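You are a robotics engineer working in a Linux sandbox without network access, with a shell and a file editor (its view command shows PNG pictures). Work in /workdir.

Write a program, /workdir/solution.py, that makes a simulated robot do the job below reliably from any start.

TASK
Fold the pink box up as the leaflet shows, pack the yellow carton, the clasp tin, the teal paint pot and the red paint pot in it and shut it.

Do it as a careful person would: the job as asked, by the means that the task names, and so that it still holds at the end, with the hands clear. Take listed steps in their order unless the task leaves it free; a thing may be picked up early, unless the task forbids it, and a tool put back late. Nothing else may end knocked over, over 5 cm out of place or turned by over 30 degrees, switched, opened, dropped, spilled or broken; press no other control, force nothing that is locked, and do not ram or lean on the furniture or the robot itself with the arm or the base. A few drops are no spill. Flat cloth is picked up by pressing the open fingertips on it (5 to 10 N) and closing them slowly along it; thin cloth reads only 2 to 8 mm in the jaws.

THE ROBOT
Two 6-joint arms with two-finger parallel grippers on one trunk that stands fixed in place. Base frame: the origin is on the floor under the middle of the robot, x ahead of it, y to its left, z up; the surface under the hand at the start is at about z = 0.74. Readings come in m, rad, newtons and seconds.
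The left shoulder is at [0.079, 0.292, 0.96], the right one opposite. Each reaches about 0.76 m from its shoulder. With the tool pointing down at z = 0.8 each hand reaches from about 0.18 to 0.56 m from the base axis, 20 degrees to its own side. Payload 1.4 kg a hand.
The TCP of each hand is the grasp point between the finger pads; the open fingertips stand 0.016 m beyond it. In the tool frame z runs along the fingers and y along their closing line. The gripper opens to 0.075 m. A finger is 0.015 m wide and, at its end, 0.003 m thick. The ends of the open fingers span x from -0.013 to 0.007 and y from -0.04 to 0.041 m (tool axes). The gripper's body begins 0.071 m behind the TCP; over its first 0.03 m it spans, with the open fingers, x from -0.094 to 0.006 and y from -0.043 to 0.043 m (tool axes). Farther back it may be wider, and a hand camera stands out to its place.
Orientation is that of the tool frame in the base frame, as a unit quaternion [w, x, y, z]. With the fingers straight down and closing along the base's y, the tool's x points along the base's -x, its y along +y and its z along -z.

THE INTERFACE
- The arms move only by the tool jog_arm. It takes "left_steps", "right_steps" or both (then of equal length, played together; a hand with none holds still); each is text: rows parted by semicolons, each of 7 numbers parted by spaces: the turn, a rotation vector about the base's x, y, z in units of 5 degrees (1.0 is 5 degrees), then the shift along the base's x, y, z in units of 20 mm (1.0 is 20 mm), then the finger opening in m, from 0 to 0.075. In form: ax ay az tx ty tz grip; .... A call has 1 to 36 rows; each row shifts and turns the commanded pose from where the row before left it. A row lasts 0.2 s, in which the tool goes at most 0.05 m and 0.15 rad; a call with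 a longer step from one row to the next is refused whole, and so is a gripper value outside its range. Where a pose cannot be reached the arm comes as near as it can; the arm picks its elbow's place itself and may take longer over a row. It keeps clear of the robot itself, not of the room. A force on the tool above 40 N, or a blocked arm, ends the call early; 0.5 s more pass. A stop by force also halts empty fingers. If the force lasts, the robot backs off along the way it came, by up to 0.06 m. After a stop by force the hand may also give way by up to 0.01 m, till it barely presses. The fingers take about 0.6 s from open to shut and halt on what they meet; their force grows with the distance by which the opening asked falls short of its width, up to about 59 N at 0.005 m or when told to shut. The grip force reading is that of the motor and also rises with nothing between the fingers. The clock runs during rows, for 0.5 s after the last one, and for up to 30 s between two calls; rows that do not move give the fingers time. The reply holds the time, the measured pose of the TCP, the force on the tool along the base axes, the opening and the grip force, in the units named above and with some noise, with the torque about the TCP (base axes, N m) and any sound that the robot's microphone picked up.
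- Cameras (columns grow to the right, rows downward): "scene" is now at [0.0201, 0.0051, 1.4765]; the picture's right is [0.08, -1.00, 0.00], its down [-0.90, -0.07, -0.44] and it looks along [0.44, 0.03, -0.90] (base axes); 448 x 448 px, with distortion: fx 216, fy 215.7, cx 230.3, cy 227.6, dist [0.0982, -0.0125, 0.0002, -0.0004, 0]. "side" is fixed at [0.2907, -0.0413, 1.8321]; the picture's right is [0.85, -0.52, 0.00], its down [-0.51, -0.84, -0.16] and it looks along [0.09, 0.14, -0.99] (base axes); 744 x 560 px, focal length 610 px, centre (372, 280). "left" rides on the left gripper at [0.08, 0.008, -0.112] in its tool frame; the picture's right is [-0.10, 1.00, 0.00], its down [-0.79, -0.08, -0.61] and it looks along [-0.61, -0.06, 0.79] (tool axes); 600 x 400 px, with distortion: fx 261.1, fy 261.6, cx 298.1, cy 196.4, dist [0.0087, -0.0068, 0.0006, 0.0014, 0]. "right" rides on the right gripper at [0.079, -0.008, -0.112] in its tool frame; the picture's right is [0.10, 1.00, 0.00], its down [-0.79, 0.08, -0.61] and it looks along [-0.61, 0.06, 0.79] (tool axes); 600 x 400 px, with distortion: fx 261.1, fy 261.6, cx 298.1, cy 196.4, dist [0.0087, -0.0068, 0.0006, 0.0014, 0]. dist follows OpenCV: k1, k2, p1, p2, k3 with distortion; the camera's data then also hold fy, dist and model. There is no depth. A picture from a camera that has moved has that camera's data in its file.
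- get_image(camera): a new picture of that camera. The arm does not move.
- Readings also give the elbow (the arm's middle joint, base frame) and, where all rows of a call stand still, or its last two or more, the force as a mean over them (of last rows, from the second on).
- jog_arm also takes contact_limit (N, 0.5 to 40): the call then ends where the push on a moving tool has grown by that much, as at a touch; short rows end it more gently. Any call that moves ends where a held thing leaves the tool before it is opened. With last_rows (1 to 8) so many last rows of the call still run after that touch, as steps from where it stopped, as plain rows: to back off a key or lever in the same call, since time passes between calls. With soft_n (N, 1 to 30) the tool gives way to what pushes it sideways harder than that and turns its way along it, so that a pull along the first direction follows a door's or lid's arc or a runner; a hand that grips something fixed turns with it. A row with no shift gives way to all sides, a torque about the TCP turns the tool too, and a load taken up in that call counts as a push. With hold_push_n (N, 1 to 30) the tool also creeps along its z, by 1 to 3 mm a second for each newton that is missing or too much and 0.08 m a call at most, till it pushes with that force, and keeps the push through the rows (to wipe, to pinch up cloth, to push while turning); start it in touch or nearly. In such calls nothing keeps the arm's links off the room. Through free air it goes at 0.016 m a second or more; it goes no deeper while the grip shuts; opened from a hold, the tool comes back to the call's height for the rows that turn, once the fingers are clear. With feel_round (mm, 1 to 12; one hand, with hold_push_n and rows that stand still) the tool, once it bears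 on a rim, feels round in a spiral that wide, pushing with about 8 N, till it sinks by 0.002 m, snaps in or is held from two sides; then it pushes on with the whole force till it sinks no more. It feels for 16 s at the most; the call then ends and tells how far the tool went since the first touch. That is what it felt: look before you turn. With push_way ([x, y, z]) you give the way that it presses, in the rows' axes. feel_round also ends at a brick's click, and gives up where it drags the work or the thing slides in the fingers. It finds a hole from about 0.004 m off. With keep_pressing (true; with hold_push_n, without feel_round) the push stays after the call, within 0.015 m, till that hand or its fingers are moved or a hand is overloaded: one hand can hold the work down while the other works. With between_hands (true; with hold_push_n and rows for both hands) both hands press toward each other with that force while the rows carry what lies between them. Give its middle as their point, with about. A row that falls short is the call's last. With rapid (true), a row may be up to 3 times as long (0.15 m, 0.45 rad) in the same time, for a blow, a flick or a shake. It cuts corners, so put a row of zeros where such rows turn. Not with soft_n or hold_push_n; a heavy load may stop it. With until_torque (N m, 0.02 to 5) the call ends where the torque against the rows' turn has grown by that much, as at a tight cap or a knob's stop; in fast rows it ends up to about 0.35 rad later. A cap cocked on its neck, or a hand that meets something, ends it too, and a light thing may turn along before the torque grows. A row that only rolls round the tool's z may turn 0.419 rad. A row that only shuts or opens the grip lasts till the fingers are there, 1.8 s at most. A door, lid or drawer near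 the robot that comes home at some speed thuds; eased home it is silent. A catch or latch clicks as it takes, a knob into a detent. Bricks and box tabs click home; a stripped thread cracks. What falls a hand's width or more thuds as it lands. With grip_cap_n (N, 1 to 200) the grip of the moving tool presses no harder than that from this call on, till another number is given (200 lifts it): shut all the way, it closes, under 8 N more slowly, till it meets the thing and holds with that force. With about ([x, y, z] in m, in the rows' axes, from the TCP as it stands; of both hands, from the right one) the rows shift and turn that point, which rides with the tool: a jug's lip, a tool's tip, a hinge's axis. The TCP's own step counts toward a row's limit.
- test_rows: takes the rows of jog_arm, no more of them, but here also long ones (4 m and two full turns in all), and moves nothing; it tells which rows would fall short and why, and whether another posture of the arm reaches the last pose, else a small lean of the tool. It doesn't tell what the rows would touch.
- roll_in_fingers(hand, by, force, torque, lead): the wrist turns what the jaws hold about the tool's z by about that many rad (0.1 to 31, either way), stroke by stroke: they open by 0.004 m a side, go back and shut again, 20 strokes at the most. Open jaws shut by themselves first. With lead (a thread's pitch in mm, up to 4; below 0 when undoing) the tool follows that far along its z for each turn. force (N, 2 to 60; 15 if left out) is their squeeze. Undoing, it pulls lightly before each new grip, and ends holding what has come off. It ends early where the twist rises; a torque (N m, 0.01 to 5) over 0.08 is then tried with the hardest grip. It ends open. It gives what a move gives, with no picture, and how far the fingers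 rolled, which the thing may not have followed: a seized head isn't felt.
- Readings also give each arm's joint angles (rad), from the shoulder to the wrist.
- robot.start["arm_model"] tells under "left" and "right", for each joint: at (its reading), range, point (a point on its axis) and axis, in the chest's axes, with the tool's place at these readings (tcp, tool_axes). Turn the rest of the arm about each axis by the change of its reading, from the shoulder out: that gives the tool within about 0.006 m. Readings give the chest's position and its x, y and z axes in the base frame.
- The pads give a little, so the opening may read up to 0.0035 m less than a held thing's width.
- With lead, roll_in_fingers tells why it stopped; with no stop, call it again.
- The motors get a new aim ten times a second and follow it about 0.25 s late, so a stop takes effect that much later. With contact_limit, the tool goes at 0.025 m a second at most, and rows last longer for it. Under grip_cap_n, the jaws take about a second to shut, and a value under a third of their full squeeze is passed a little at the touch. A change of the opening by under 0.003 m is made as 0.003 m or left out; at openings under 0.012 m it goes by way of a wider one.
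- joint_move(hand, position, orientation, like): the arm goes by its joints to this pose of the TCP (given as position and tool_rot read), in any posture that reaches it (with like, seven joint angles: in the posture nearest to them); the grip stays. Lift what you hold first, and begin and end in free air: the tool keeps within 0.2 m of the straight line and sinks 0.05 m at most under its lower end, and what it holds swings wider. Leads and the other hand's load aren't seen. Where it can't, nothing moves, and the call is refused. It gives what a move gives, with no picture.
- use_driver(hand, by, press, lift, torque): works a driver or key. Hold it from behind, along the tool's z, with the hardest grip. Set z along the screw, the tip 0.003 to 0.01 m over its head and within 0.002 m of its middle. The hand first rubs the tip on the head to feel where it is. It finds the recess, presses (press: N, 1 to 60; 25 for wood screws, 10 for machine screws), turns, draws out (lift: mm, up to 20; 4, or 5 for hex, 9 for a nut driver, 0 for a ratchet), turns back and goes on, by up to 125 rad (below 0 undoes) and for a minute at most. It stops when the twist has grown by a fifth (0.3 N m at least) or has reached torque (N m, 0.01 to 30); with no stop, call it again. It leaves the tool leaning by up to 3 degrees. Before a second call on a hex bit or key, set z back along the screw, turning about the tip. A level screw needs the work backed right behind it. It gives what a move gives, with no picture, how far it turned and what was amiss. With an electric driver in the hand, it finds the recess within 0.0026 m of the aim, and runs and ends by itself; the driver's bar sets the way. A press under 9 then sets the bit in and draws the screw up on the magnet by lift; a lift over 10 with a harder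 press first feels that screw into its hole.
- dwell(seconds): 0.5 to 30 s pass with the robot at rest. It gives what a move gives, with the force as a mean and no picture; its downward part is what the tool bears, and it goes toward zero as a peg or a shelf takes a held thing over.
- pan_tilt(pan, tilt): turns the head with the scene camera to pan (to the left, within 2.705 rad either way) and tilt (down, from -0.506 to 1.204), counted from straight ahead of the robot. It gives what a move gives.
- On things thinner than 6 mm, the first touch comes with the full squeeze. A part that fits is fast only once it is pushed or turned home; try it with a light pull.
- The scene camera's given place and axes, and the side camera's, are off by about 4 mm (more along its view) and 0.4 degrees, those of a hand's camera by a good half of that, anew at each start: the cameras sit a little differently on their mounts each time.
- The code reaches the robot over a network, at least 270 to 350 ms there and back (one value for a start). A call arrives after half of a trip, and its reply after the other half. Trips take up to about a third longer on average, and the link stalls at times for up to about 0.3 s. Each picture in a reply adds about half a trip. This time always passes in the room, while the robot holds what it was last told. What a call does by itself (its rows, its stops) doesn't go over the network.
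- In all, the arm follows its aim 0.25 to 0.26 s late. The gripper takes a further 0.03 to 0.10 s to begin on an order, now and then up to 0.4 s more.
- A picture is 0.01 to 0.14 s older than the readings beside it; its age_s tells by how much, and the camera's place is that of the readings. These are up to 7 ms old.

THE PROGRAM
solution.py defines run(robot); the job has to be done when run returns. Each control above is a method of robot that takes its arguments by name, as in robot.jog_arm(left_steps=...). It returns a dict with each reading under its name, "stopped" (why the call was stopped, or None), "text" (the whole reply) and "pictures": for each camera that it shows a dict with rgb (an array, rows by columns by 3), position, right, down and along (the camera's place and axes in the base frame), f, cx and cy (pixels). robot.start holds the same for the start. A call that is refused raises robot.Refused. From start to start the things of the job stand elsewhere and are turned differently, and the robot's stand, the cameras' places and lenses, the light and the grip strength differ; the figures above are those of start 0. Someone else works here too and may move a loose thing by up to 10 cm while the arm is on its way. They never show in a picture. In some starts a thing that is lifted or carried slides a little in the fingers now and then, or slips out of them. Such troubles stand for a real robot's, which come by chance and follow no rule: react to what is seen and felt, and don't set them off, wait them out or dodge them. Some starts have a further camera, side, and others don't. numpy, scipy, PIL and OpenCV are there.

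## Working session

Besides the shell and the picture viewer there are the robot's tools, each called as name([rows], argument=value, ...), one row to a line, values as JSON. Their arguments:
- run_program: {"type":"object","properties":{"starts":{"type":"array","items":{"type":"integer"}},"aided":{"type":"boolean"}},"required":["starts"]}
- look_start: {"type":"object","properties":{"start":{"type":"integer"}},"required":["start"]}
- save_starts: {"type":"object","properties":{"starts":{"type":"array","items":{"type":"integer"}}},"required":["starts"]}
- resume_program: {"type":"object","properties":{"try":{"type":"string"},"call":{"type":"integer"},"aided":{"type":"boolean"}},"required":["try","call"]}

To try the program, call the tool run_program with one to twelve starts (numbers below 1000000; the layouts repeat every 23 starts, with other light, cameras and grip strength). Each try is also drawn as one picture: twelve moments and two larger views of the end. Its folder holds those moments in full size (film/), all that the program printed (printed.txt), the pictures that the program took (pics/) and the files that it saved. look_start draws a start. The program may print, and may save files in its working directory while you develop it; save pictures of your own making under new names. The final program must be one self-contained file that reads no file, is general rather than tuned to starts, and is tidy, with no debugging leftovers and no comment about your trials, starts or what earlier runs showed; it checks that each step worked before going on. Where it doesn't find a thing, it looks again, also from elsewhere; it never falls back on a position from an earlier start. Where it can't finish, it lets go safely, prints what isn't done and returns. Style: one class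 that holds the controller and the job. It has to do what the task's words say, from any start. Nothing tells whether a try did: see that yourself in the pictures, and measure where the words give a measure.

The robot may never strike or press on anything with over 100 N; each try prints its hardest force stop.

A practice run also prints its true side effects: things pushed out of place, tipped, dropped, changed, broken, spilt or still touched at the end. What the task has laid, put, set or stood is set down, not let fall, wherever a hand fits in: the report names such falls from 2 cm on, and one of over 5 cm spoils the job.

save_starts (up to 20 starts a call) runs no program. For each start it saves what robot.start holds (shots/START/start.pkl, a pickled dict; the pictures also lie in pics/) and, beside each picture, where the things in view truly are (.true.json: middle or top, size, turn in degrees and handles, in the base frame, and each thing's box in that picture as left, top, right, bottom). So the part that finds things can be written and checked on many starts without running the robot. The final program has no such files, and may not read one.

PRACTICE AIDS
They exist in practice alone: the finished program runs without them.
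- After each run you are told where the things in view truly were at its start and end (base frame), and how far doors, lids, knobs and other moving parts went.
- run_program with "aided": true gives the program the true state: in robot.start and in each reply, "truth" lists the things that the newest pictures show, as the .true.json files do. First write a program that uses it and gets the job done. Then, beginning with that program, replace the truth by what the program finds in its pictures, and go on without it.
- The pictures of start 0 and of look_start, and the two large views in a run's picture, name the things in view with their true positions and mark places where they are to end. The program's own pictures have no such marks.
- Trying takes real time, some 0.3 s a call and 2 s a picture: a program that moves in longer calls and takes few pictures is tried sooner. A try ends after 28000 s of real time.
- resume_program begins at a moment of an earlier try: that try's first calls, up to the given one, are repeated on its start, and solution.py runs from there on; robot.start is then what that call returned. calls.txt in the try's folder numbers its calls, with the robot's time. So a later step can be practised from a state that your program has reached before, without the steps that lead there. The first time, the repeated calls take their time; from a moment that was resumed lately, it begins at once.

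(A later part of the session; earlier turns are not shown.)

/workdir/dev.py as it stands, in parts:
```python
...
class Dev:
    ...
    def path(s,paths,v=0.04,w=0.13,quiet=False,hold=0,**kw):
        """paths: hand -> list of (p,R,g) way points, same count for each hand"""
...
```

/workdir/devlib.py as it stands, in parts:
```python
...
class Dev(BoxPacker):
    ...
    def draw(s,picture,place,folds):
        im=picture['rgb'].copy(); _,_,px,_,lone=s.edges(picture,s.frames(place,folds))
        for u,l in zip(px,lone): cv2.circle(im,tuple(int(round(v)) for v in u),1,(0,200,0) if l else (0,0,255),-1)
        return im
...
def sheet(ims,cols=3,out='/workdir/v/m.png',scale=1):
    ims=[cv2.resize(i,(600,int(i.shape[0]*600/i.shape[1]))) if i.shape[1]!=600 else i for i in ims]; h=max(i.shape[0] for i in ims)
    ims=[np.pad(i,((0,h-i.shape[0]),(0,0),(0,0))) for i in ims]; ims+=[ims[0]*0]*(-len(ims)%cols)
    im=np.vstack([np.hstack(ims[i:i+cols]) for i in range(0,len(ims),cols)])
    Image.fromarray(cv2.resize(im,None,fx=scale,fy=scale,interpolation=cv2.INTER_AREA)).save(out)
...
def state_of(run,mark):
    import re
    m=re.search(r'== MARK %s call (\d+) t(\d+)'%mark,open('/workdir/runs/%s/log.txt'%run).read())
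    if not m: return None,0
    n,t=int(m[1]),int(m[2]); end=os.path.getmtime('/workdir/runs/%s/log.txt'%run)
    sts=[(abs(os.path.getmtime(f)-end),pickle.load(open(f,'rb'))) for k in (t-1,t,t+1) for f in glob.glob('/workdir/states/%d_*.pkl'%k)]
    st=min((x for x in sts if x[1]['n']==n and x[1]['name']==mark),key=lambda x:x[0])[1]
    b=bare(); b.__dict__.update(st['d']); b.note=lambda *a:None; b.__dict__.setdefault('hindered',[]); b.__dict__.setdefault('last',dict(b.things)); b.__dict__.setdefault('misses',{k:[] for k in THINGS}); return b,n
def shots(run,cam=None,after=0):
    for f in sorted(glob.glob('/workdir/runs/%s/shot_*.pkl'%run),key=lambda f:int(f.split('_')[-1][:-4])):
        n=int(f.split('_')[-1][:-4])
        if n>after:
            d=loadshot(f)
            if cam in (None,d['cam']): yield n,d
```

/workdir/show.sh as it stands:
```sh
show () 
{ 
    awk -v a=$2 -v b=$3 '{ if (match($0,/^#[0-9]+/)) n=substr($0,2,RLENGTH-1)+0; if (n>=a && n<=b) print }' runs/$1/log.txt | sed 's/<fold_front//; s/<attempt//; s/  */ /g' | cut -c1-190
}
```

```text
truly, parts that move: pink box left side turns from 90 (shut) to 0 (open) degrees: 0 at the start, -0.1 to 146.7 on the way, 90.3 at the end; pink box left front ear turns from 90 (shut) to 0 (open) degrees: -0 at the start, -27.9 to 150.5 on the way, 89.6 at the end; pink box left back ear turns from 90 (shut) to 0 (open) degrees: 0 at the start, -27.9 to 165.3 on the way, 89.4 at the end; pink box front wall turns from 90 (shut) to 0 (open) degrees: -0 at the start, -0 to 90.7 on the way, 89.4 at the end; pink box wall top turns from 90 (shut) to 0 (open) degrees: -0 at the start, -0 to 98.3 on the way, 79.9 at the end; pink box back wall turns from 90 (shut) to 0 (open) degrees: -0 at the start, -0.3 to 90.6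 on the way, 87.4 at the end; pink box inner wall turns from 90 (shut) to 0 (open) degrees: 0 at the start, 0 to 101.3 on the way, 99 at the end; pink box left lid wing turns from 90 (shut) to 0 (open) degrees: 0 at the start, 0 to 172 on the way, 99.7 at the end
survey#45 clear_the_way#88 lay_blank#97 fold_sides#148 fold_ears#202 fold_front#242 fold_wings#309 fold_flap#340 pack_all#425 close#453 t868

start 130: the program ran to its end; ended at 901 s after 459 calls; force stops 0; side effects: none; picture: runs/092_start130/film.png
truly, at the start (base frame, m): pink box middle [0.356, 0.11, 0.741], turned -94.0 degrees; yellow carton middle [0.363, -0.108, 0.753], turned -73.0 degrees; pink box inside top [0.358, 0.11, 0.743], turned -94.0 degrees; clasp tin middle [0.483, -0.098, 0.751], turned 139.0 degrees; teal paint pot middle [0.345, 0.351, 0.756], turned -112.0 degrees; red paint pot middle [0.409, 0.407, 0.756], turned -28.0 degrees; folded t-shirt middle [0.4, -0.463, 0.771], turned -89.0 degrees; pink box left side middle [0.363, 0.219, 0.741], turned to 0.0 degrees (shut 90.0, open 0.0); pink box left front ear middle [0.266, 0.225, 0.741], turned to -0.0 degrees (shut 90.0, open 0.0); folded t-shirt middle [0.391, -0.46, 0.75], turned -91.0 degrees; pink box front wall middle [0.262, 0.116, 0.741], turned to -0.0 degrees (shut 90.0, open 0.0); pink box left back ear middle [0.456, 0.213, 0.741], turned to 0.0 degrees (shut 90.0, open 0.0); pink box wall top middle [0.236, 0.118, 0.741], turned to -0.0 degrees (shut 90.0, open 0.0); pink box inner wall middle [0.211, 0.119, 0.741], turned to -0.0 degrees (shut 90.0, open 0.0); pink box back wall middle [0.45, 0.104, 0.741], turned to -0.0 degrees (shut 90.0, open 0.0); pink box left lid wing middle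 [0.548, 0.197, 0.741], turned to 0.0 degrees (shut 90.0, open 0.0)
truly, at the end (base frame, m): pink box middle [0.404, 0.104, 0.741], turned 180.0 degrees; yellow carton middle [0.382, 0.085, 0.756], turned 179.0 degrees; pink box inside top [0.404, 0.102, 0.743], turned 180.0 degrees; clasp tin middle [0.451, 0.083, 0.754], turned 109.0 degrees; teal paint pot middle [0.438, 0.135, 0.759], turned 142.0 degrees; red paint pot middle [0.375, 0.137, 0.759], turned -161.0 degrees; pink box right front ear middle [0.346, 0.173, 0.764], turned to 89.6 degrees (shut 90.0, open 0.0); pink box wall top middle [0.405, 0.172, 0.787], turned to 81.9 degrees (shut 90.0, open 0.0); pink box front wall middle [0.405, 0.176, 0.764], turned to 89.4 degrees (shut 90.0, open 0.0); pink box right side middle [0.317, 0.105, 0.764], turned to 89.5 degrees (shut 90.0, open 0.0); pink box inner wall middle [0.405, 0.169, 0.765], turned to 97.1 degrees (shut 90.0, open 0.0); pink box right lid wing middle [0.325, 0.1, 0.767], turned to 99.2 degrees (shut 90.0, open 0.0); pink box lid flap middle [0.405, 0.164, 0.763], turned to 85.4 degrees (shut 90.0, open 0.0); pink box lid middle [0.404, 0.097, 0.784], turned to 94.3 degrees (shut 90.0, open 0.0); folded t-shirt middle [0.4, -0.463, 0.771], turned -89.0 degrees; pink box left front ear middle [0.463, 0.172, 0.764], turned to 89.6 degrees (shut 90.0, open 0.0)
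truly, parts that move: pink box left side turns from 90 (shut) to 0 (open) degrees: 0 at the start, 0 to 138.2 on the way, 89.5 at the end; pink box left front ear turns from 90 (shut) to 0 (open) degrees: -0 at the start, -6.1 to 151.9 on the way, 89.6 at the end; pink box front wall turns from 90 (shut) to 0 (open) degrees: -0 at the start, -0 to 90.7 on the way, 89.4 at the end; pink box left back ear turns from 90 (shut) to 0 (open) degrees: 0 at the start, -6 to 166.5 on the way, 89.4 at the end; pink box wall top turns from 90 (shut) to 0 (open) degrees: -0 at the start, -0 to 98.4 on the way, 81.9 at the end; pink box inner wall turns from 90 (shut) to 0 (open) degrees: -0 at the start, -0 to 109 on the way, 97.1 at the end; pink box back wall turns from 90 (shut) to 0 (open) degrees: -0 at the start, -0 to 90.6 on the way, 87.9 at the end; pink box left lid wing turns from 90 (shut) to 0 (open) degrees: 0 at the start, 0 to 172 on the way, 99.5 at the end
survey#44 clear_the_way#73 lay_blank#82 fold_sides#134 fold_ears#184 fold_front#231 fold_wings#301 fold_flap#333 pack_all#423 close#451 t901

start 131: the program ran to its end; ended at 1037 s after 552 calls; force stops 0; side effects: none; picture: runs/092_start131/film.png
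truly, at the start (base frame, m): pink box middle [0.513, 0.008, 0.741], turned 89.0 degrees; yellow carton middle [0.27, -0.183, 0.753], turned -33.0 degrees; pink box inside top [0.511, 0.008, 0.743], turned 89.0 degrees; clasp tin middle [0.379, -0.196, 0.751], turned -104.0 degrees; teal paint pot middle [0.504, 0.249, 0.756], turned -113.0 degrees; red paint pot middle [0.344, 0.213, 0.756], turned 101.0 degrees; pink box right lid wing middle [0.328, 0.109, 0.742], turned to 0.0 degrees (shut 90.0, open 0.0); pink box right back ear middle [0.421, 0.118, 0.741], turned to 0.0 degrees (shut 90.0, open 0.0); pink box left lid wing middle [0.326, -0.089, 0.742], turned to 0.0 degrees (shut 90.0, open 0.0); pink box left back ear middle [0.418, -0.1, 0.742], turned to 0.0 degrees (shut 90.0, open 0.0); pink box lid middle [0.33, 0.01, 0.742], turned to -0.0 degrees (shut 90.0, open 0.0); pink box lid flap middle [0.245, 0.011, 0.741], turned to 0.0 degrees (shut 90.0, open 0.0); pink box right side middle [0.514, 0.117, 0.741], turned to -0.0 degrees (shut 90.0, open 0.0); pink box back wall middle [0.419, 0.009, 0.742], turned to 0.0 degrees (shut 90.0, open 0.0); stepped side panel middle [0.45, 0.432, 0.854], turned -90.0 degrees; pink box left side middle [0.512, -0.102, 0.741], turned to 0.0 degrees (shut 90.0, open 0.0)
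truly, at the end (base frame, m): pink box middle [0.403, 0.064, 0.741], turned -180.0 degrees; yellow carton middle [0.38, 0.045, 0.756], turned 1.0 degrees; pink box inside top [0.403, 0.062, 0.743], turned -180.0 degrees; clasp tin middle [0.448, 0.044, 0.754], turned -133.0 degrees; teal paint pot middle [0.438, 0.095, 0.759], turned 157.0 degrees; red paint pot middle [0.374, 0.095, 0.759], turned 27.0 degrees; green clay dish middle [0.24, 0.426, 0.751], turned -90.0 degrees; stepped side panel middle [0.45, 0.432, 0.854], turned -90.0 degrees; pink box right front ear middle [0.344, 0.132, 0.764], turned to 89.6 degrees (shut 90.0, open 0.0); pink box wall top middle [0.403, 0.133, 0.787], turned to 80.5 degrees (shut 90.0, open 0.0); price tag middle [0.325, 0.47, 0.765], turned -90.0 degrees; pink box front wall middle [0.403, 0.136, 0.764], turned to 89.4 degrees (shut 90.0, open 0.0); pink box inner wall middle [0.403, 0.129, 0.765], turned to 98.5 degrees (shut 90.0, open 0.0); pink box lid flap middle [0.403, 0.124, 0.764], turned to 85.2 degrees (shut 90.0, open 0.0); card holder middle [0.325, 0.47, 0.747], turned -90.0 degrees; pink box right side middle [0.316, 0.063, 0.764], turned to 89.5 degrees (shut 90.0, open 0.0)
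truly, parts that move: pink box right lid wing turns from 90 (shut) to 0 (open) degrees: 0 at the start, 0 to 172 on the way, 99.7 at the end; pink box right back ear turns from 90 (shut) to 0 (open) degrees: 0 at the start, -30.5 to 164 on the way, 89.4 at the end; pink box left lid wing turns from 90 (shut) to 0 (open) degrees: 0 at the start, -0.1 to 172 on the way, 99.1 at the end; pink box left back ear turns from 90 (shut) to 0 (open) degrees: 0 at the start, -27.9 to 163.4 on the way, 89.4 at the end; pink box lid turns from 90 (shut) to 0 (open) degrees: -0 at the start, -0.9 to 94.5 on the way, 94.5 at the end; pink box lid flap turns from 90 (shut) to 0 (open) degrees: 0 at the start, 0 to 114.4 on the way, 85.2 at the end; pink box right side turns from 90 (shut) to 0 (open) degrees: -0 at the start, -0 to 147.4 on the way, 89.5 at the end; pink box back wall turns from 90 (shut) to 0 (open) degrees: 0 at the start, -0.3 to 90.6 on the way, 87.6 at the end
survey#45 clear_the_way#112 lay_blank#168 fold_sides#222 fold_ears#279 fold_front#323 fold_wings#395 fold_flap#430 pack_all#517 close#544 t1036

start 132: the program ran to its end; ended at 907 s after 486 calls; force stops 0; side effects: none; picture: runs/092_start132/film.png
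truly, at the start (base frame, m): pink box middle [0.431, -0.088, 0.741], turned -88.0 degrees; yellow carton middle [0.358, -0.269, 0.753], turned 17.0 degrees; pink box inside top [0.433, -0.088, 0.743], turned -88.0 degrees; clasp tin middle [0.63, -0.296, 0.751], turned -49.0 degrees; teal paint pot middle [0.507, 0.136, 0.756], turned -34.0 degrees; red paint pot middle [0.482, 0.205, 0.756], turned 104.0 degrees; pink box right front ear middle [0.339, -0.201, 0.741], turned to -0.0 degrees (shut 90.0, open 0.0); pink box right side middle [0.435, -0.197, 0.741], turned to 0.0 degrees (shut 90.0, open 0.0); pink box front wall middle [0.337, -0.092, 0.741], turned to -0.0 degrees (shut 90.0, open 0.0); pink box wall top middle [0.311, -0.093, 0.741], turned to -0.0 degrees (shut 90.0, open 0.0); pink box inner wall middle [0.285, -0.094, 0.741], turned to 0.0 degrees (shut 90.0, open 0.0); pink clay dish middle [0.34, 0.414, 0.751], turned -90.0 degrees; green cat key ring middle [0.33, 0.537, 0.773], turned -90.0 degrees; green clay dish middle [0.34, 0.326, 0.751], turned -90.0 degrees; blue bear key ring middle [0.39, 0.537, 0.773], turned -90.0 degrees; price tag middle [0.425, 0.37, 0.765], turned -90.0 degrees
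truly, at the end (base frame, m): pink box middle [0.409, 0.037, 0.741], turned 180.0 degrees; yellow carton middle [0.389, 0.018, 0.756], turned 0.0 degrees; pink box inside top [0.409, 0.035, 0.743], turned 180.0 degrees; clasp tin middle [0.456, 0.016, 0.754], turned -49.0 degrees; teal paint pot middle [0.442, 0.069, 0.759], turned -171.0 degrees; red paint pot middle [0.378, 0.07, 0.759], turned 29.0 degrees; green clay dish middle [0.34, 0.326, 0.751], turned -90.0 degrees; pink clay dish middle [0.34, 0.414, 0.751], turned -90.0 degrees; price tag middle [0.425, 0.37, 0.765], turned -90.0 degrees; pink box right front ear middle [0.351, 0.106, 0.764], turned to 89.6 degrees (shut 90.0, open 0.0); pink box wall top middle [0.409, 0.106, 0.787], turned to 80.1 degrees (shut 90.0, open 0.0); card holder middle [0.425, 0.37, 0.747], turned -90.0 degrees; pink box front wall middle [0.409, 0.109, 0.764], turned to 89.4 degrees (shut 90.0, open 0.0); pink box inner wall middle [0.409, 0.102, 0.766], turned to 98.9 degrees (shut 90.0, open 0.0); stepped side panel middle [0.55, 0.332, 0.854], turned -90.0 degrees; pink box lid flap middle [0.409, 0.098, 0.763], turned to 86.1 degrees (shut 90.0, open 0.0)
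truly, parts that move: pink box right front ear turns from 90 (shut) to 0 (open) degrees: -0 at the start, -27.9 to 148.7 on the way, 89.6 at the end; pink box right side turns from 90 (shut) to 0 (open) degrees: 0 at the start, 0 to 146.8 on the way, 89.5 at the end; pink box front wall turns from 90 (shut) to 0 (open) degrees: -0 at the start, -0 to 90.7 on the way, 89.4 at the end; pink box wall top turns from 90 (shut) to 0 (open) degrees: -0 at the start, -0 to 98.3 on the way, 80.1 at the end; pink box inner wall turns from 90 (shut) to 0 (open) degrees: 0 at the start, 0 to 101.6 on the way, 98.9 at the end; pink box left front ear turns from 90 (shut) to 0 (open) degrees: -0 at the start, -16.9 to 147.8 on the way, 89.6 at the end; pink box left side turns from 90 (shut) to 0 (open) degrees: 0 at the start, -0.1 to 142.5 on the way, 89.7 at the end; pink box back wall turns from 90 (shut) to 0 (open) degrees: -0 at the start, -0 to 90.5 on the way, 88.7 at the end
survey#46 clear_the_way#105 lay_blank#116 fold_sides#166 fold_ears#218 fold_front#258 fold_wings#328 fold_flap#359 pack_all#449 close#478 t907

start 133: the program ran to its end; ended at 1033 s after 549 calls; force stops 0; side effects: none; picture: runs/092_start133/film.png
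truly, at the start (base frame, m): pink box middle [0.414, -0.018, 0.741], turned -88.0 degrees; yellow carton middle [0.413, -0.213, 0.753], turned -147.0 degrees; pink box inside top [0.415, -0.018, 0.743], turned -88.0 degrees; clasp tin middle [0.691, -0.198, 0.751], turned -95.0 degrees; teal paint pot middle [0.573, 0.161, 0.756], turned 174.0 degrees; red paint pot middle [0.39, 0.242, 0.756], turned -135.0 degrees; pink box left front ear middle [0.314, 0.088, 0.741], turned to -0.0 degrees (shut 90.0, open 0.0); pink box left side middle [0.411, 0.091, 0.741], turned to 0.0 degrees (shut 90.0, open 0.0); pink box front wall middle [0.319, -0.021, 0.741], turned to -0.0 degrees (shut 90.0, open 0.0); pink box wall top middle [0.294, -0.022, 0.741], turned to -0.0 degrees (shut 90.0, open 0.0); pink box inner wall middle [0.268, -0.023, 0.741], turned to -0.0 degrees (shut 90.0, open 0.0); pink box right front ear middle [0.32, -0.13, 0.741], turned to -0.0 degrees (shut 90.0, open 0.0); pink box left back ear middle [0.504, 0.093, 0.741], turned to 0.0 degrees (shut 90.0, open 0.0); pink box right side middle [0.417, -0.127, 0.741], turned to 0.0 degrees (shut 90.0, open 0.0); pink box back wall middle [0.508, -0.016, 0.741], turned to -0.0 degrees (shut 90.0, open 0.0); pink box right back ear middle [0.511, -0.124, 0.741], turned to 0.0 degrees (shut 90.0, open 0.0)
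truly, at the end (base frame, m): pink box middle [0.412, 0.082, 0.741], turned 174.0 degrees; yellow carton middle [0.386, 0.067, 0.756], turned 174.0 degrees; pink box inside top [0.412, 0.08, 0.743], turned 174.0 degrees; clasp tin middle [0.456, 0.059, 0.754], turned -71.0 degrees; teal paint pot middle [0.452, 0.112, 0.759], turned 93.0 degrees; red paint pot middle [0.387, 0.117, 0.759], turned 145.0 degrees; pink box right front ear middle [0.361, 0.156, 0.764], turned to 89.6 degrees (shut 90.0, open 0.0); pink box wall top middle [0.419, 0.15, 0.787], turned to 81.0 degrees (shut 90.0, open 0.0); green clay dish middle [0.34, 0.426, 0.751], turned -90.0 degrees; pink box right side middle [0.326, 0.09, 0.764], turned to 89.5 degrees (shut 90.0, open 0.0); pink box right lid wing middle [0.333, 0.085, 0.768], turned to 99.0 degrees (shut 90.0, open 0.0); pink box front wall middle [0.42, 0.153, 0.764], turned to 89.4 degrees (shut 90.0, open 0.0); pink box inner wall middle [0.419, 0.146, 0.765], turned to 98.0 degrees (shut 90.0, open 0.0); pink box lid flap middle [0.418, 0.141, 0.764], turned to 85.3 degrees (shut 90.0, open 0.0); pink box lid middle [0.412, 0.075, 0.784], turned to 94.4 degrees (shut 90.0, open 0.0); price tag middle [0.425, 0.47, 0.765], turned -90.0 degrees
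truly, parts that move: pink box left front ear turns from 90 (shut) to 0 (open) degrees: -0 at the start, -22.1 to 152.4 on the way, 89.6 at the end; pink box left side turns from 90 (shut) to 0 (open) degrees: 0 at the start, 0 to 144.3 on the way, 89.7 at the end; pink box front wall turns from 90 (shut) to 0 (open) degrees: -0 at the start, -0 to 90.8 on the way, 89.4 at the end; pink box wall top turns from 90 (shut) to 0 (open) degrees: -0 at the start, -0 to 98.4 on the way, 81 at the end; pink box inner wall turns from 90 (shut) to 0 (open) degrees: -0 at the start, -0 to 110 on the way, 98 at the end; pink box right front ear turns from 90 (shut) to 0 (open) degrees: -0 at the start, -30.1 to 152.9 on the way, 89.6 at the end; pink box left back ear turns from 90 (shut) to 0 (open) degrees: 0 at the start, -22.1 to 163.3 on the way, 89.4 at the end; pink box right side turns from 90 (shut) to 0 (open) degrees: 0 at the start, 0 to 147.4 on the way, 89.5 at the end
survey#44 clear_the_way#75 lay_blank#84 fold_sides#136 fold_ears#189 fold_front#233 fold_wings#308 fold_flap#341 pack_all#510 close#541 t1033

start 134: the program ran to its end; ended at 862 s after 448 calls; force stops 0; side effects: none; picture: runs/092_start134/film.png
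truly, at the start (base frame, m): pink box middle [0.346, 0.019, 0.741], turned -67.0 degrees; yellow carton middle [0.33, -0.341, 0.753], turned 138.0 degrees; pink box inside top [0.348, 0.02, 0.743], turned -67.0 degrees; clasp tin middle [0.259, -0.2, 0.751], turned -175.0 degrees; teal paint pot middle [0.304, 0.242, 0.756], turned 37.0 degrees; red paint pot middle [0.416, 0.271, 0.756], turned 64.0 degrees; pink box left back ear middle [0.391, 0.156, 0.741], turned to 0.0 degrees (shut 90.0, open 0.0); pink box left side middle [0.304, 0.12, 0.741], turned to 0.0 degrees (shut 90.0, open 0.0); pink box left lid wing middle [0.48, 0.182, 0.741], turned to 0.0 degrees (shut 90.0, open 0.0); pink box back wall middle [0.433, 0.056, 0.741], turned to -0.0 degrees (shut 90.0, open 0.0); stepped side panel middle [0.45, 0.382, 0.854], turned -90.0 degrees; pink box left front ear middle [0.215, 0.083, 0.741], turned to -0.0 degrees (shut 90.0, open 0.0); pink box wall top middle [0.235, -0.027, 0.741], turned to -0.0 degrees (shut 90.0, open 0.0); pink box lid middle [0.515, 0.09, 0.741], turned to -0.0 degrees (shut 90.0, open 0.0); pink box right front ear middle [0.299, -0.119, 0.741], turned to -0.0 degrees (shut 90.0, open 0.0); pink box front wall middle [0.259, -0.017, 0.741], turned to -0.0 degrees (shut 90.0, open 0.0)
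truly, at the end (base frame, m): pink box middle [0.404, 0.035, 0.741], turned -180.0 degrees; yellow carton middle [0.376, 0.016, 0.756], turned -179.0 degrees; pink box inside top [0.404, 0.033, 0.743], turned -180.0 degrees; clasp tin middle [0.445, 0.018, 0.754], turned 96.0 degrees; teal paint pot middle [0.437, 0.063, 0.759], turned 8.0 degrees; red paint pot middle [0.372, 0.064, 0.759], turned -25.0 degrees; green clay dish middle [0.24, 0.376, 0.751], turned -90.0 degrees; stepped side panel middle [0.45, 0.382, 0.854], turned -90.0 degrees; price tag middle [0.325, 0.42, 0.765], turned -90.0 degrees; card holder middle [0.325, 0.42, 0.747], turned -90.0 degrees; pink box right front ear middle [0.345, 0.103, 0.764], turned to 89.6 degrees (shut 90.0, open 0.0); stepped side panel middle [0.45, 0.458, 0.854], turned -90.0 degrees; pink clay dish middle [0.24, 0.464, 0.751], turned -90.0 degrees; pink box wall top middle [0.404, 0.103, 0.787], turned to 81.4 degrees (shut 90.0, open 0.0); pink box front wall middle [0.403, 0.107, 0.764], turned to 89.4 degrees (shut 90.0, open 0.0); pink box inner wall middle [0.404, 0.099, 0.765], turned to 97.6 degrees (shut 90.0, open 0.0)
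truly, parts that move: pink box left back ear turns from 90 (shut) to 0 (open) degrees: 0 at the start, -28.6 to 162.4 on the way, 89.4 at the end; pink box left side turns from 90 (shut) to 0 (open) degrees: 0 at the start, 0 to 147.1 on the way, 89.8 at the end; pink box left lid wing turns from 90 (shut) to 0 (open) degrees: 0 at the start, -0.1 to 172 on the way, 99.6 at the end; pink box back wall turns from 90 (shut) to 0 (open) degrees: -0 at the start, -0 to 90.6 on the way, 87.3 at the end; pink box left front ear turns from 90 (shut) to 0 (open) degrees: -0 at the start, -28.7 to 149.5 on the way, 89.6 at the end; pink box wall top turns from 90 (shut) to 0 (open) degrees: -0 at the start, -0 to 98.4 on the way, 81.4 at the end; pink box lid turns from 90 (shut) to 0 (open) degrees: -0 at the start, -2.1 to 94.2 on the way, 94.2 at the end; pink box right front ear turns from 90 (shut) to 0 (open) degrees: -0 at the start, -33.1 to 148.6 on the way, 89.6 at the end
survey#44 clear_the_way#58 lay_blank#75 fold_sides#125 fold_ears#179 fold_front#224 fold_wings#291 fold_flap#322 pack_all#412 close#440 t861

start 135: the program ran to its end; ended at 904 s after 469 calls; force stops 0; side effects: none; picture: runs/092_start135/film.png
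truly, at the start (base frame, m): pink box middle [0.438, -0.089, 0.741], turned -101.0 degrees; yellow carton middle [0.438, -0.274, 0.753], turned -158.0 degrees; pink box inside top [0.44, -0.089, 0.743], turned -101.0 degrees; clasp tin middle [0.557, -0.315, 0.751], turned -36.0 degrees; teal paint pot middle [0.574, 0.114, 0.756], turned 104.0 degrees; red paint pot middle [0.61, 0.053, 0.756], turned 150.0 degrees; price tag middle [0.425, 0.42, 0.765], turned -90.0 degrees; pink clay dish middle [0.34, 0.464, 0.751], turned -90.0 degrees; card holder middle [0.425, 0.42, 0.747], turned -90.0 degrees; stepped side panel middle [0.55, 0.458, 0.854], turned -90.0 degrees; green clay dish middle [0.34, 0.376, 0.751], turned -90.0 degrees; green cat key ring middle [0.33, 0.587, 0.773], turned -90.0 degrees; blue bear key ring middle [0.39, 0.587, 0.773], turned -90.0 degrees; stepped side panel middle [0.55, 0.382, 0.854], turned -90.0 degrees; panel holder middle [0.55, 0.42, 0.752], turned -90.0 degrees; key ring holder middle [0.36, 0.68, 0.747], turned -90.0 degrees
truly, at the end (base frame, m): pink box middle [0.404, 0.027, 0.741], turned 180.0 degrees; yellow carton middle [0.378, 0.007, 0.756], turned -180.0 degrees; pink box inside top [0.404, 0.025, 0.743], turned 180.0 degrees; clasp tin middle [0.448, 0.004, 0.754], turned -37.0 degrees; teal paint pot middle [0.437, 0.056, 0.759], turned 28.0 degrees; red paint pot middle [0.374, 0.058, 0.759], turned 89.0 degrees; green clay dish middle [0.34, 0.376, 0.751], turned -90.0 degrees; pink box right front ear middle [0.346, 0.096, 0.764], turned to 89.6 degrees (shut 90.0, open 0.0); pink box wall top middle [0.404, 0.095, 0.787], turned to 81.7 degrees (shut 90.0, open 0.0); price tag middle [0.425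, 0.42, 0.765], turned -90.0 degrees; pink clay dish middle [0.34, 0.464, 0.751], turned -90.0 degrees; pink box front wall middle [0.404, 0.099, 0.764], turned to 89.4 degrees (shut 90.0, open 0.0); pink box inner wall middle [0.404, 0.092, 0.765], turned to 97.3 degrees (shut 90.0, open 0.0); card holder middle [0.425, 0.42, 0.747], turned -90.0 degrees; pink box lid flap middle [0.404, 0.088, 0.762], turned to 85.8 degrees (shut 90.0, open 0.0); pink box right back ear middle [0.342, -0.041, 0.764], turned to 89.5 degrees (shut 90.0, open 0.0)
truly, parts that move: pink box right front ear turns from 90 (shut) to 0 (open) degrees: -0 at the start, -44.3 to 148.4 on the way, 89.6 at the end; pink box right side turns from 90 (shut) to 0 (open) degrees: 0 at the start, 0 to 150.8 on the way, 89.5 at the end; pink box inner wall turns from 90 (shut) to 0 (open) degrees: 0 at the start, 0 to 108.5 on the way, 97.3 at the end; pink box wall top turns from 90 (shut) to 0 (open) degrees: -0 at the start, -0 to 98.3 on the way, 81.7 at the end; pink box front wall turns from 90 (shut) to 0 (open) degrees: -0 at the start, -0 to 90.7 on the way, 89.4 at the end; pink box left front ear turns from 90 (shut) to 0 (open) degrees: -0 at the start, -25.5 to 149.4 on the way, 89.6 at the end; pink box left side turns from 90 (shut) to 0 (open) degrees: 0 at the start, -0.1 to 145.5 on the way, 89.6 at the end; pink box back wall turns from 90 (shut) to 0 (open) degrees: -0 at the start, -0 to 90.5 on the way, 88.7 at the end
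survey#44 clear_the_way#88 lay_blank#98 fold_sides#162 fold_ears#214 fold_front#259 fold_wings#334 fold_flap#363 pack_all#437 close#461 t904
```

```bash
cd /workdir; grep -h "LOOK\|MARK\|>>\|note\|TROUBLE" runs/092_start122/log.txt | cut -c1-150 | awk '{c++} c<=75'
```

```text
   note head yellow carton [ 575.5 -136.5   42. ] 0.55 T [ 575. -137.   44.]
   note head clasp tin [ 392.5 -148.     0. ] 0.38 T [ 394. -148.  115.]
== MARK survey call 52 t96  | 454 56 1 y-90 t0
   note seen teal paint pot [390.  245.5   0. ] 0.71 4.03 T [393. 245.  75.]
   note seen teal paint pot [389.  245.5   0. ] 0.72 1.0 T [393. 245.  75.]
   note seen red paint pot [546. 221.   0.] 0.78 1.41 T [ 547.  218. -141.]
   note seen red paint pot [545.5 219.    0. ] 0.79 2.06 T [ 547.  218. -141.]
   note seen yellow carton [ 565.5 -116.5   57. ] 0.3 22.36 T [ 522. -165.   45.]
   note head yellow carton [ 524.  -163.5   46. ] 0.56 T [ 522. -165.   45.]
   note seen yellow carton [ 525. -163.   46.] 0.76 1.12 T [ 522. -165.   45.]
   note seen yellow carton [ 524.5 -163.5   46. ] 0.76 0.71 T [ 522. -165.   45.]
   note seen clasp tin [ 394. -148.    0.] 0.55 1.5 T [ 394. -148.  115.]
   note seen clasp tin [ 393.5 -148.5    0. ] 0.55 0.71 T [ 394. -148.  115.]
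== MARK clear_the_way call 121 t215  | 454 56 1 y-90 t0
   LOOK #129 share 0.43 [389.7  43.3 -90. ] err [ 6.7 -0.7  1. ] 
   LOOK #139 share 0.18 [392.4  44.6 -90.5] err [9.4 0.6 0.5] 
   LOOK #142 share 0.51 [382.8  42.2 -90.2] err [-0.2 -1.8  0.8] 
   LOOK #146 share 0.16 [391.7  44.8 -90.3] err [8.7 0.8 0.7] 
   LOOK #149 share 0.51 [383.4  41.2 -90.1] err [ 0.4 -2.8  0.9] 
   TROUBLE #149 Stuck('the box does not look as it should') ['attempt', 'lay_blank', 'look']
== MARK lay_blank call 158 t292  | 383 44 2 y-91 t0
   LOOK #181 share 0.16 [390.6  45.8 -90.9] err [ 8.6 -0.2  0.1] LS 40/21 RS 60/14
   LOOK #191 share 0.25 [391.9  45.5 -90.6] err [ 9.9 -0.5  0.4] LS 24/21 RS 36/14
   LOOK #194 share 0.51 [382.1  44.  -90.5] err [ 0.1 -2.   0.5] LS 21/21 RS 17/14
   LOOK #198 share 0.21 [389.9  45.4 -90.5] err [ 7.9 -0.6  0.5] LS 24/21 RS 63/14
   LOOK #201 share 0.56 [382.2  44.6 -90.5] err [ 0.2 -1.4  0.5] LS 21/21 RS 18/14
   LOOK #229 share 0.56 [380.   48.6 -90.2] err [-1.   3.6 -0.2] LS 79/72 RS 79/82
== MARK fold_sides call 230 t457 LS=72 RS=82 LFE=-3 RFE=-11 LBE=-3 RBE=-11 | 381 45 1 y-90 t0
   LOOK #285 share 0.59 [387.7  46.  -89.7] err [6.7 1.  0.3] RFE 79/80 RBE 90/87 LFE 76/78 LBE 88/89
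== MARK fold_ears call 286 t554 LS=70 RS=78 LFE=78 RFE=80 LBE=89 RBE=87 | 381 45 1 y-90 t0
   LOOK #302 share 0.50 [414.7  39.2 -44.2] err [3.7 2.2 0.8] 
   >> #330 heard: click, click
== MARK fold_front call 336 t639 LS=89 RS=89 LFE=90 RFE=90 LBE=89 RBE=86 FW=89 WT=81 IW=98 | 416 45 1 y-45 t0
   LOOK #350 share 0.56 [359.9  38.4 -89.8] err [4.9 0.4 0.2] BW 17/17
   LOOK #376 share 0.66 [364.5  37.3 -89.7] err [ 6.5 -0.7  0.3] LW 102/100
   LOOK #404 share 0.83 [365.4  39.3 -90. ] err [ 6.4 -0.7  0. ] RW 103/100
== MARK fold_wings call 405 t771 LS=89 RS=89 LFE=90 RFE=90 LBE=88 RBE=86 FW=89 WT=81 IW=98 BW=14 | 359 40 1 y-90 t0
   LOOK #417 share 0.66 [ 402.4   98.8 -179.8] err [   3.4   -9.2 -359.8] BW 16/14
   LOOK #438 share 0.69 [ 398.9  104.2 -179.8] err [  -0.1   -3.8 -359.8] FL 79/0
== MARK fold_flap call 439 t842 LS=90 RS=89 LBE=88 RBE=86 WT=81 BW=14 LW=100 RW=100 | 399 108 1 y180 t0
   note head clasp tin [ 324.  -303.5    0. ] 0.49 T [ 371. -346.   69.]
   LOOK #447 share 0.75 [ 405.9  109.8 -180. ] err [   6.9    1.8 -360. ] 
   note seen yellow carton [ 560. -260.    0.] 0.72 1.8 T [ 558. -260.   -1.]
   note seen yellow carton [ 560.  -261.5   -1. ] 0.75 1.5 T [ 558. -260.   -1.]
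   LOOK #462 share 0.72 [ 406.5  110.1 -180.2] err [   7.5    2.1 -360.2] 
   note seen clasp tin [ 318.  -303.5    0. ] 0.49 6.0 T [ 371. -346.   69.]
   note seen clasp tin [ 316. -288.    0.] 0.49 15.63 T [ 371. -346.   69.]
   note head clasp tin [ 324. -300.    0.] 0.35 T [ 371. -346.   69.]
   LOOK #477 share 0.65 [ 406.4  108.7 -180. ] err [   7.4    0.7 -360. ] 
   note seen clasp tin [ 362.5 -343.5    0. ] 0.5 58.09 T [ 371. -346.   69.]
   note head clasp tin [340.  143.5   0. ] 0.35 T [ 371. -346.   69.]
   LOOK #487 share 0.70 [ 407.   109.3 -180.2] err [   8.     1.3 -360.2] 
   note seen clasp tin [340. 202.   0.] 0.45 58.5 T [ 371. -346.   69.]
   note head clasp tin [324. 206.   0.] 0.29 T [ 371. -346.   69.]
   LOOK #500 share 0.69 [ 407.   108.5 -180.2] err [   8.     0.5 -360.2] 
   note seen clasp tin [338.5 181.    0. ] 0.4 28.9 T [ 371. -346.   69.]
   note head clasp tin [ 320.5 -238.5    0. ] 0.29 T [ 371. -346.   69.]
   LOOK #511 share 0.72 [ 406.3  109.5 -180.1] err [   7.3    1.5 -360.1] 
   note seen clasp tin [ 394. -154.    0.] 0.5 111.99 T [ 371. -346.   69.]
   note head clasp tin [ 317. -202.    0.] 0.27 T [ 371. -346.   69.]
   LOOK #522 share 0.68 [ 407.1  108.4 -180.2] err [   8.1    0.4 -360.2] 
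   note seen clasp tin [ 388.  -158.5    0. ] 0.53 83.27 T [ 371. -346.   69.]
   note head clasp tin [340.  143.5   0. ] 0.24 T [ 371. -346.   69.]
   note head clasp tin [340.   5.   0.] 0.26 T [ 371. -346.   69.]
   note head clasp tin [ 324.  -300.5    0. ] 0.25 T [ 371. -346.   69.]
   TROUBLE #544 Stuck('not all of the things can be seen') ['attempt', 'pack_all', 'pack', 'take', 'seek_things']
   note head clasp tin [340.  143.5   0. ] 0.25 T [ 371. -346.   69.]
   note head clasp tin [340.    5.5   0. ] 0.25 T [ 371. -346.   69.]
   note head clasp tin [ 324. -301.    0.] 0.25 T [ 371. -346.   69.]
   TROUBLE #570 Stuck('not all of the things can be seen') ['attempt', 'pack_all', 'seek_things']
   note head clasp tin [340.5 143.5   0. ] 0.25 T [ 371. -346.   69.]
   note head clasp tin [340.   4.   0.] 0.25 T [ 371. -346.   69.]
   note head clasp tin [ 324. -301.    0.] 0.25 T [ 371. -346.   69.]
   TROUBLE #596 Stuck('not all of the things can be seen') ['attempt', 'pack_all', 'seek_things']
```

```bash
cd /workdir && python - <<'E'
import sys; sys.path.insert(0,'/workdir')
from devlib import *
b,n=state_of('092_start122','fold_flap'); print(b.glare,b.last)
S=dict(shots('092_start122')); print([(k,d['cam'][0]) for k,d in S.items()])
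ims=[]
for k in 129,142,438:
    d=S[k]; ims.append(b.draw(d['pic'],d['place'],d['folds']))
for k in S:
    if 440<k<446 and S[k]['cam']=='scene': ims.append(cv2.resize(S[k]['pic']['rgb'][90:290,100:400],None,fx=2,fy=2,interpolation=cv2.INTER_CUBIC))
ims+= [S[k]['pic']['rgb'] for k in S if 462<k<470 and S[k]['cam']=='right'][:1]+[S[k]['pic']['rgb'] for k in S if 477<k<483 and S[k]['cam']=='right'][:1]
sheet(ims,cols=2)
E
. ./show.sh; show 092_start122 417 438 | cut -c1-210
```

```text
{'left': np.float64(0.0008315419306666669), 'right': np.float64(0.010526459050666667)} {'teal paint pot': array([ 390.,  304., -180.]), 'red paint pot': array([ 534.,  328., -180.]), 'yellow carton': array([ 558., -260., -180.]), 'clasp tin': array([ 366., -344.,  165.])}
[(7, 's'), (10, 'l'), (12, 'l'), (14, 'l'), (16, 'l'), (18, 'l'), (20, 'l'), (22, 'l'), (24, 'l'), (27, 'r'), (30, 'r'), (32, 'r'), (34, 'r'), (36, 'r'), (38, 'r'), (40, 'r'), (43, 'r'), (50, 's'), (55, 'l'), (57, 'l'), (69, 'l'), (72, 'l'), (86, 'r'), (93, 's'), (97, 'r'), (99, 'r'), (111, 'r'), (113, 'r'), (129, 'r'), (136, 's'), (139, 'r'), (142, 'l'), (146, 'r'), (149, 'l'), (181, 'r'), (188, 's'), (191, 'r'), (194, 'l'), (198, 'r'), (201, 'l'), (229, 'r'), (285, 'r'), (302, 'r'), (350, 'r'), (376, 'r'), (404, 'r'), (417, 'r'), (438, 'r'), (443, 's'), (447, 'r'), (449, 'r'), (451, 'r'), (462, 'r'), (465, 'r'), (467, 'r'), (471, 's'), (477, 'r'), (479, 'r'), (483, 's'), (487, 'r'), (490, 'r'), (494, 's'), (500, 'r'), (503, 'r'), (507, 's'), (511, 'r'), (514, 'r'), (518, 's'), (522, 'r'), (525, 'r'), (529, 's'), (536, 's'), (543, 's'), (555, 's'), (562, 's'), (569, 's'), (581, 's'), (588, 's'), (595, 's')]
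#418 t805 travel<park<fold_lid_part r tip [146.7 376.7 262.7] err [-1.8 -1.5 -2.2] F [-2 0 2] w0 | 399 108 1 y180 t0
#419 t810 travel<fold_lid_part<repeat r tip [ -1.3 288.7 29.3] err [-1.4 -1.3 -1.2] F [1 0 2] w70 l tip [ -1.3 172. 54.7] err [-1.3 -1.4 3.1] F [0 0 2] w0 | 399 108 1 y180 t0
#420 t811 settle<fold_lid_part<repeat r tip [ 1.1 289.6 28.3] err [ 1.1 -0.4 -2.1] F [-4 0 -2] w70 l tip [ 0.2 172.3 52.3] err [ 0.2 -0.9 0.8] F [ 1 -2 1] w0 | 399 108 1 y180 t0
#421 t812 settle<fold_lid_part<repeat r tip [ 0.5 289.9 30.7] err [ 0.5 -0.1 0.3] F [-2 1 -2] w70 | 399 108 1 y180 t0
#422 t813 fold_lid_part<repeat<fold_flap r tip [ -1. 251.4 31.5] err [-1. -1.6 1.1] F [-5 0 -3] w70 | 399 108 1 y180 t0
#423 t816 fold_lid_part<repeat<fold_flap l tip [ 3.6 179.4 -2.2] err [ 3.4 -5.4 -4.6] F [ 2 -2 24] w0 | 399 105 19 y-180 t14
#424 t817 fold_lid_part<repeat<fold_flap r tip [ -0.1 243.2 40.5] err [-0.2 -6.7 9.6] F [-5 0 -3] w70 | 399 105 19 y-180 t14
#425 t819 fold_lid_part<repeat<fold_flap r tip [ 0.6 243.2 44.7] err [ 0.6 -7.5 10.1] F [-3 1 -2] w61 | 399 105 19 y-180 t14
#426 t820 fold_lid_part<repeat<fold_flap r tip [ 0. 242.7 47.6] err [-0.1 -8.8 11.5] F [ 0 0 -1] w48 | 399 105 19 y-180 t14
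#427 t821 settle<fold_lid_part<repeat r tip [ 2. 246.7 40.4] err [ 1.9 -5. 4.4] F [-3 1 -2] w48 | 399 105 19 y-180 t14
#428 t822 settle<fold_lid_part<repeat r tip [ -0.6 250.2 38.5] err [-0.6 -1.8 2.9] F [-1 1 0] w48 | 399 105 19 y-180 t14
#429 t824 fold_lid_part<repeat<fold_flap r tip [ -0.7 249.9 37.7] err [-0.6 -1.6 1.9] F [0 0 2] w35 | 399 105 19 y-180 t14
#430 t825 fold_lid_part<repeat<fold_flap r tip [ -0.4 246.9 36.4] err [-0.4 -1.6 0.6] F [-1 1 0] w26 | 399 105 19 y-180 t14
#431 t827 fold_lid_part<repeat<fold_flap r tip [ -1.2 241.1 34.9] err [-1.1 -0.4 -2.1] F [ 1 0 -1] w26 | 399 105 19 y-180 t14
#432 t828 fold_lid_part<repeat<fold_flap r tip [ -1.9 234.9 34.3] err [-1.7 0.6 -3.3] F [-1 0 -1] w26 | 399 105 19 y-180 t14
#433 t830 fold_lid_part<repeat<fold_flap r tip [ -1.5 261.9 27.9] err [-1.4 7.5 -7.3] F [-4 0 -3] w61 | 399 105 19 y-180 t14
#434 t832 fold_lid_part<repeat<fold_flap l tip [ 2.8 176.7 39.9] err [ 2.7 -0.5 -2.5] F [ 1 -1 -2] w0 | 399 108 1 y180 t0
#435 t833 let_go<fold_lid_part<repeat l tip [ 1.8 176.7 100.4] err [ 1.7 -0.6 -2.1] F [ 2 -1 -4] w0 r tip [ -1.9 261.9 86.4] err [-1.8 7.6 -8.8] F [-1 0 -2] w61 | 399 108 1 y180 t0
#436 t838 travel<park<look l tip [ 146. -184.1 265.9] err [-0.2 -2.3 1. ] F [ 1 0 -1] w0 | 399 108 1 y180 t0
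#437 t840 travel<glance<look r tip [ 0.4 181.9 136.2] err [-0.3 0.4 0.3] F [6 3 0] w0 | 399 108 1 y180 t0
 LOOK #438 share 0.69 [ 398.9 104.2 -179.8] err [ -0.1 -3.8 -359.8] FL 79/0
== MARK fold_flap call 439 t842 LS=90 RS=89 LBE=88 RBE=86 WT=81 BW=14 LW=100 RW=100 | 399 108 1 y180 t0
```

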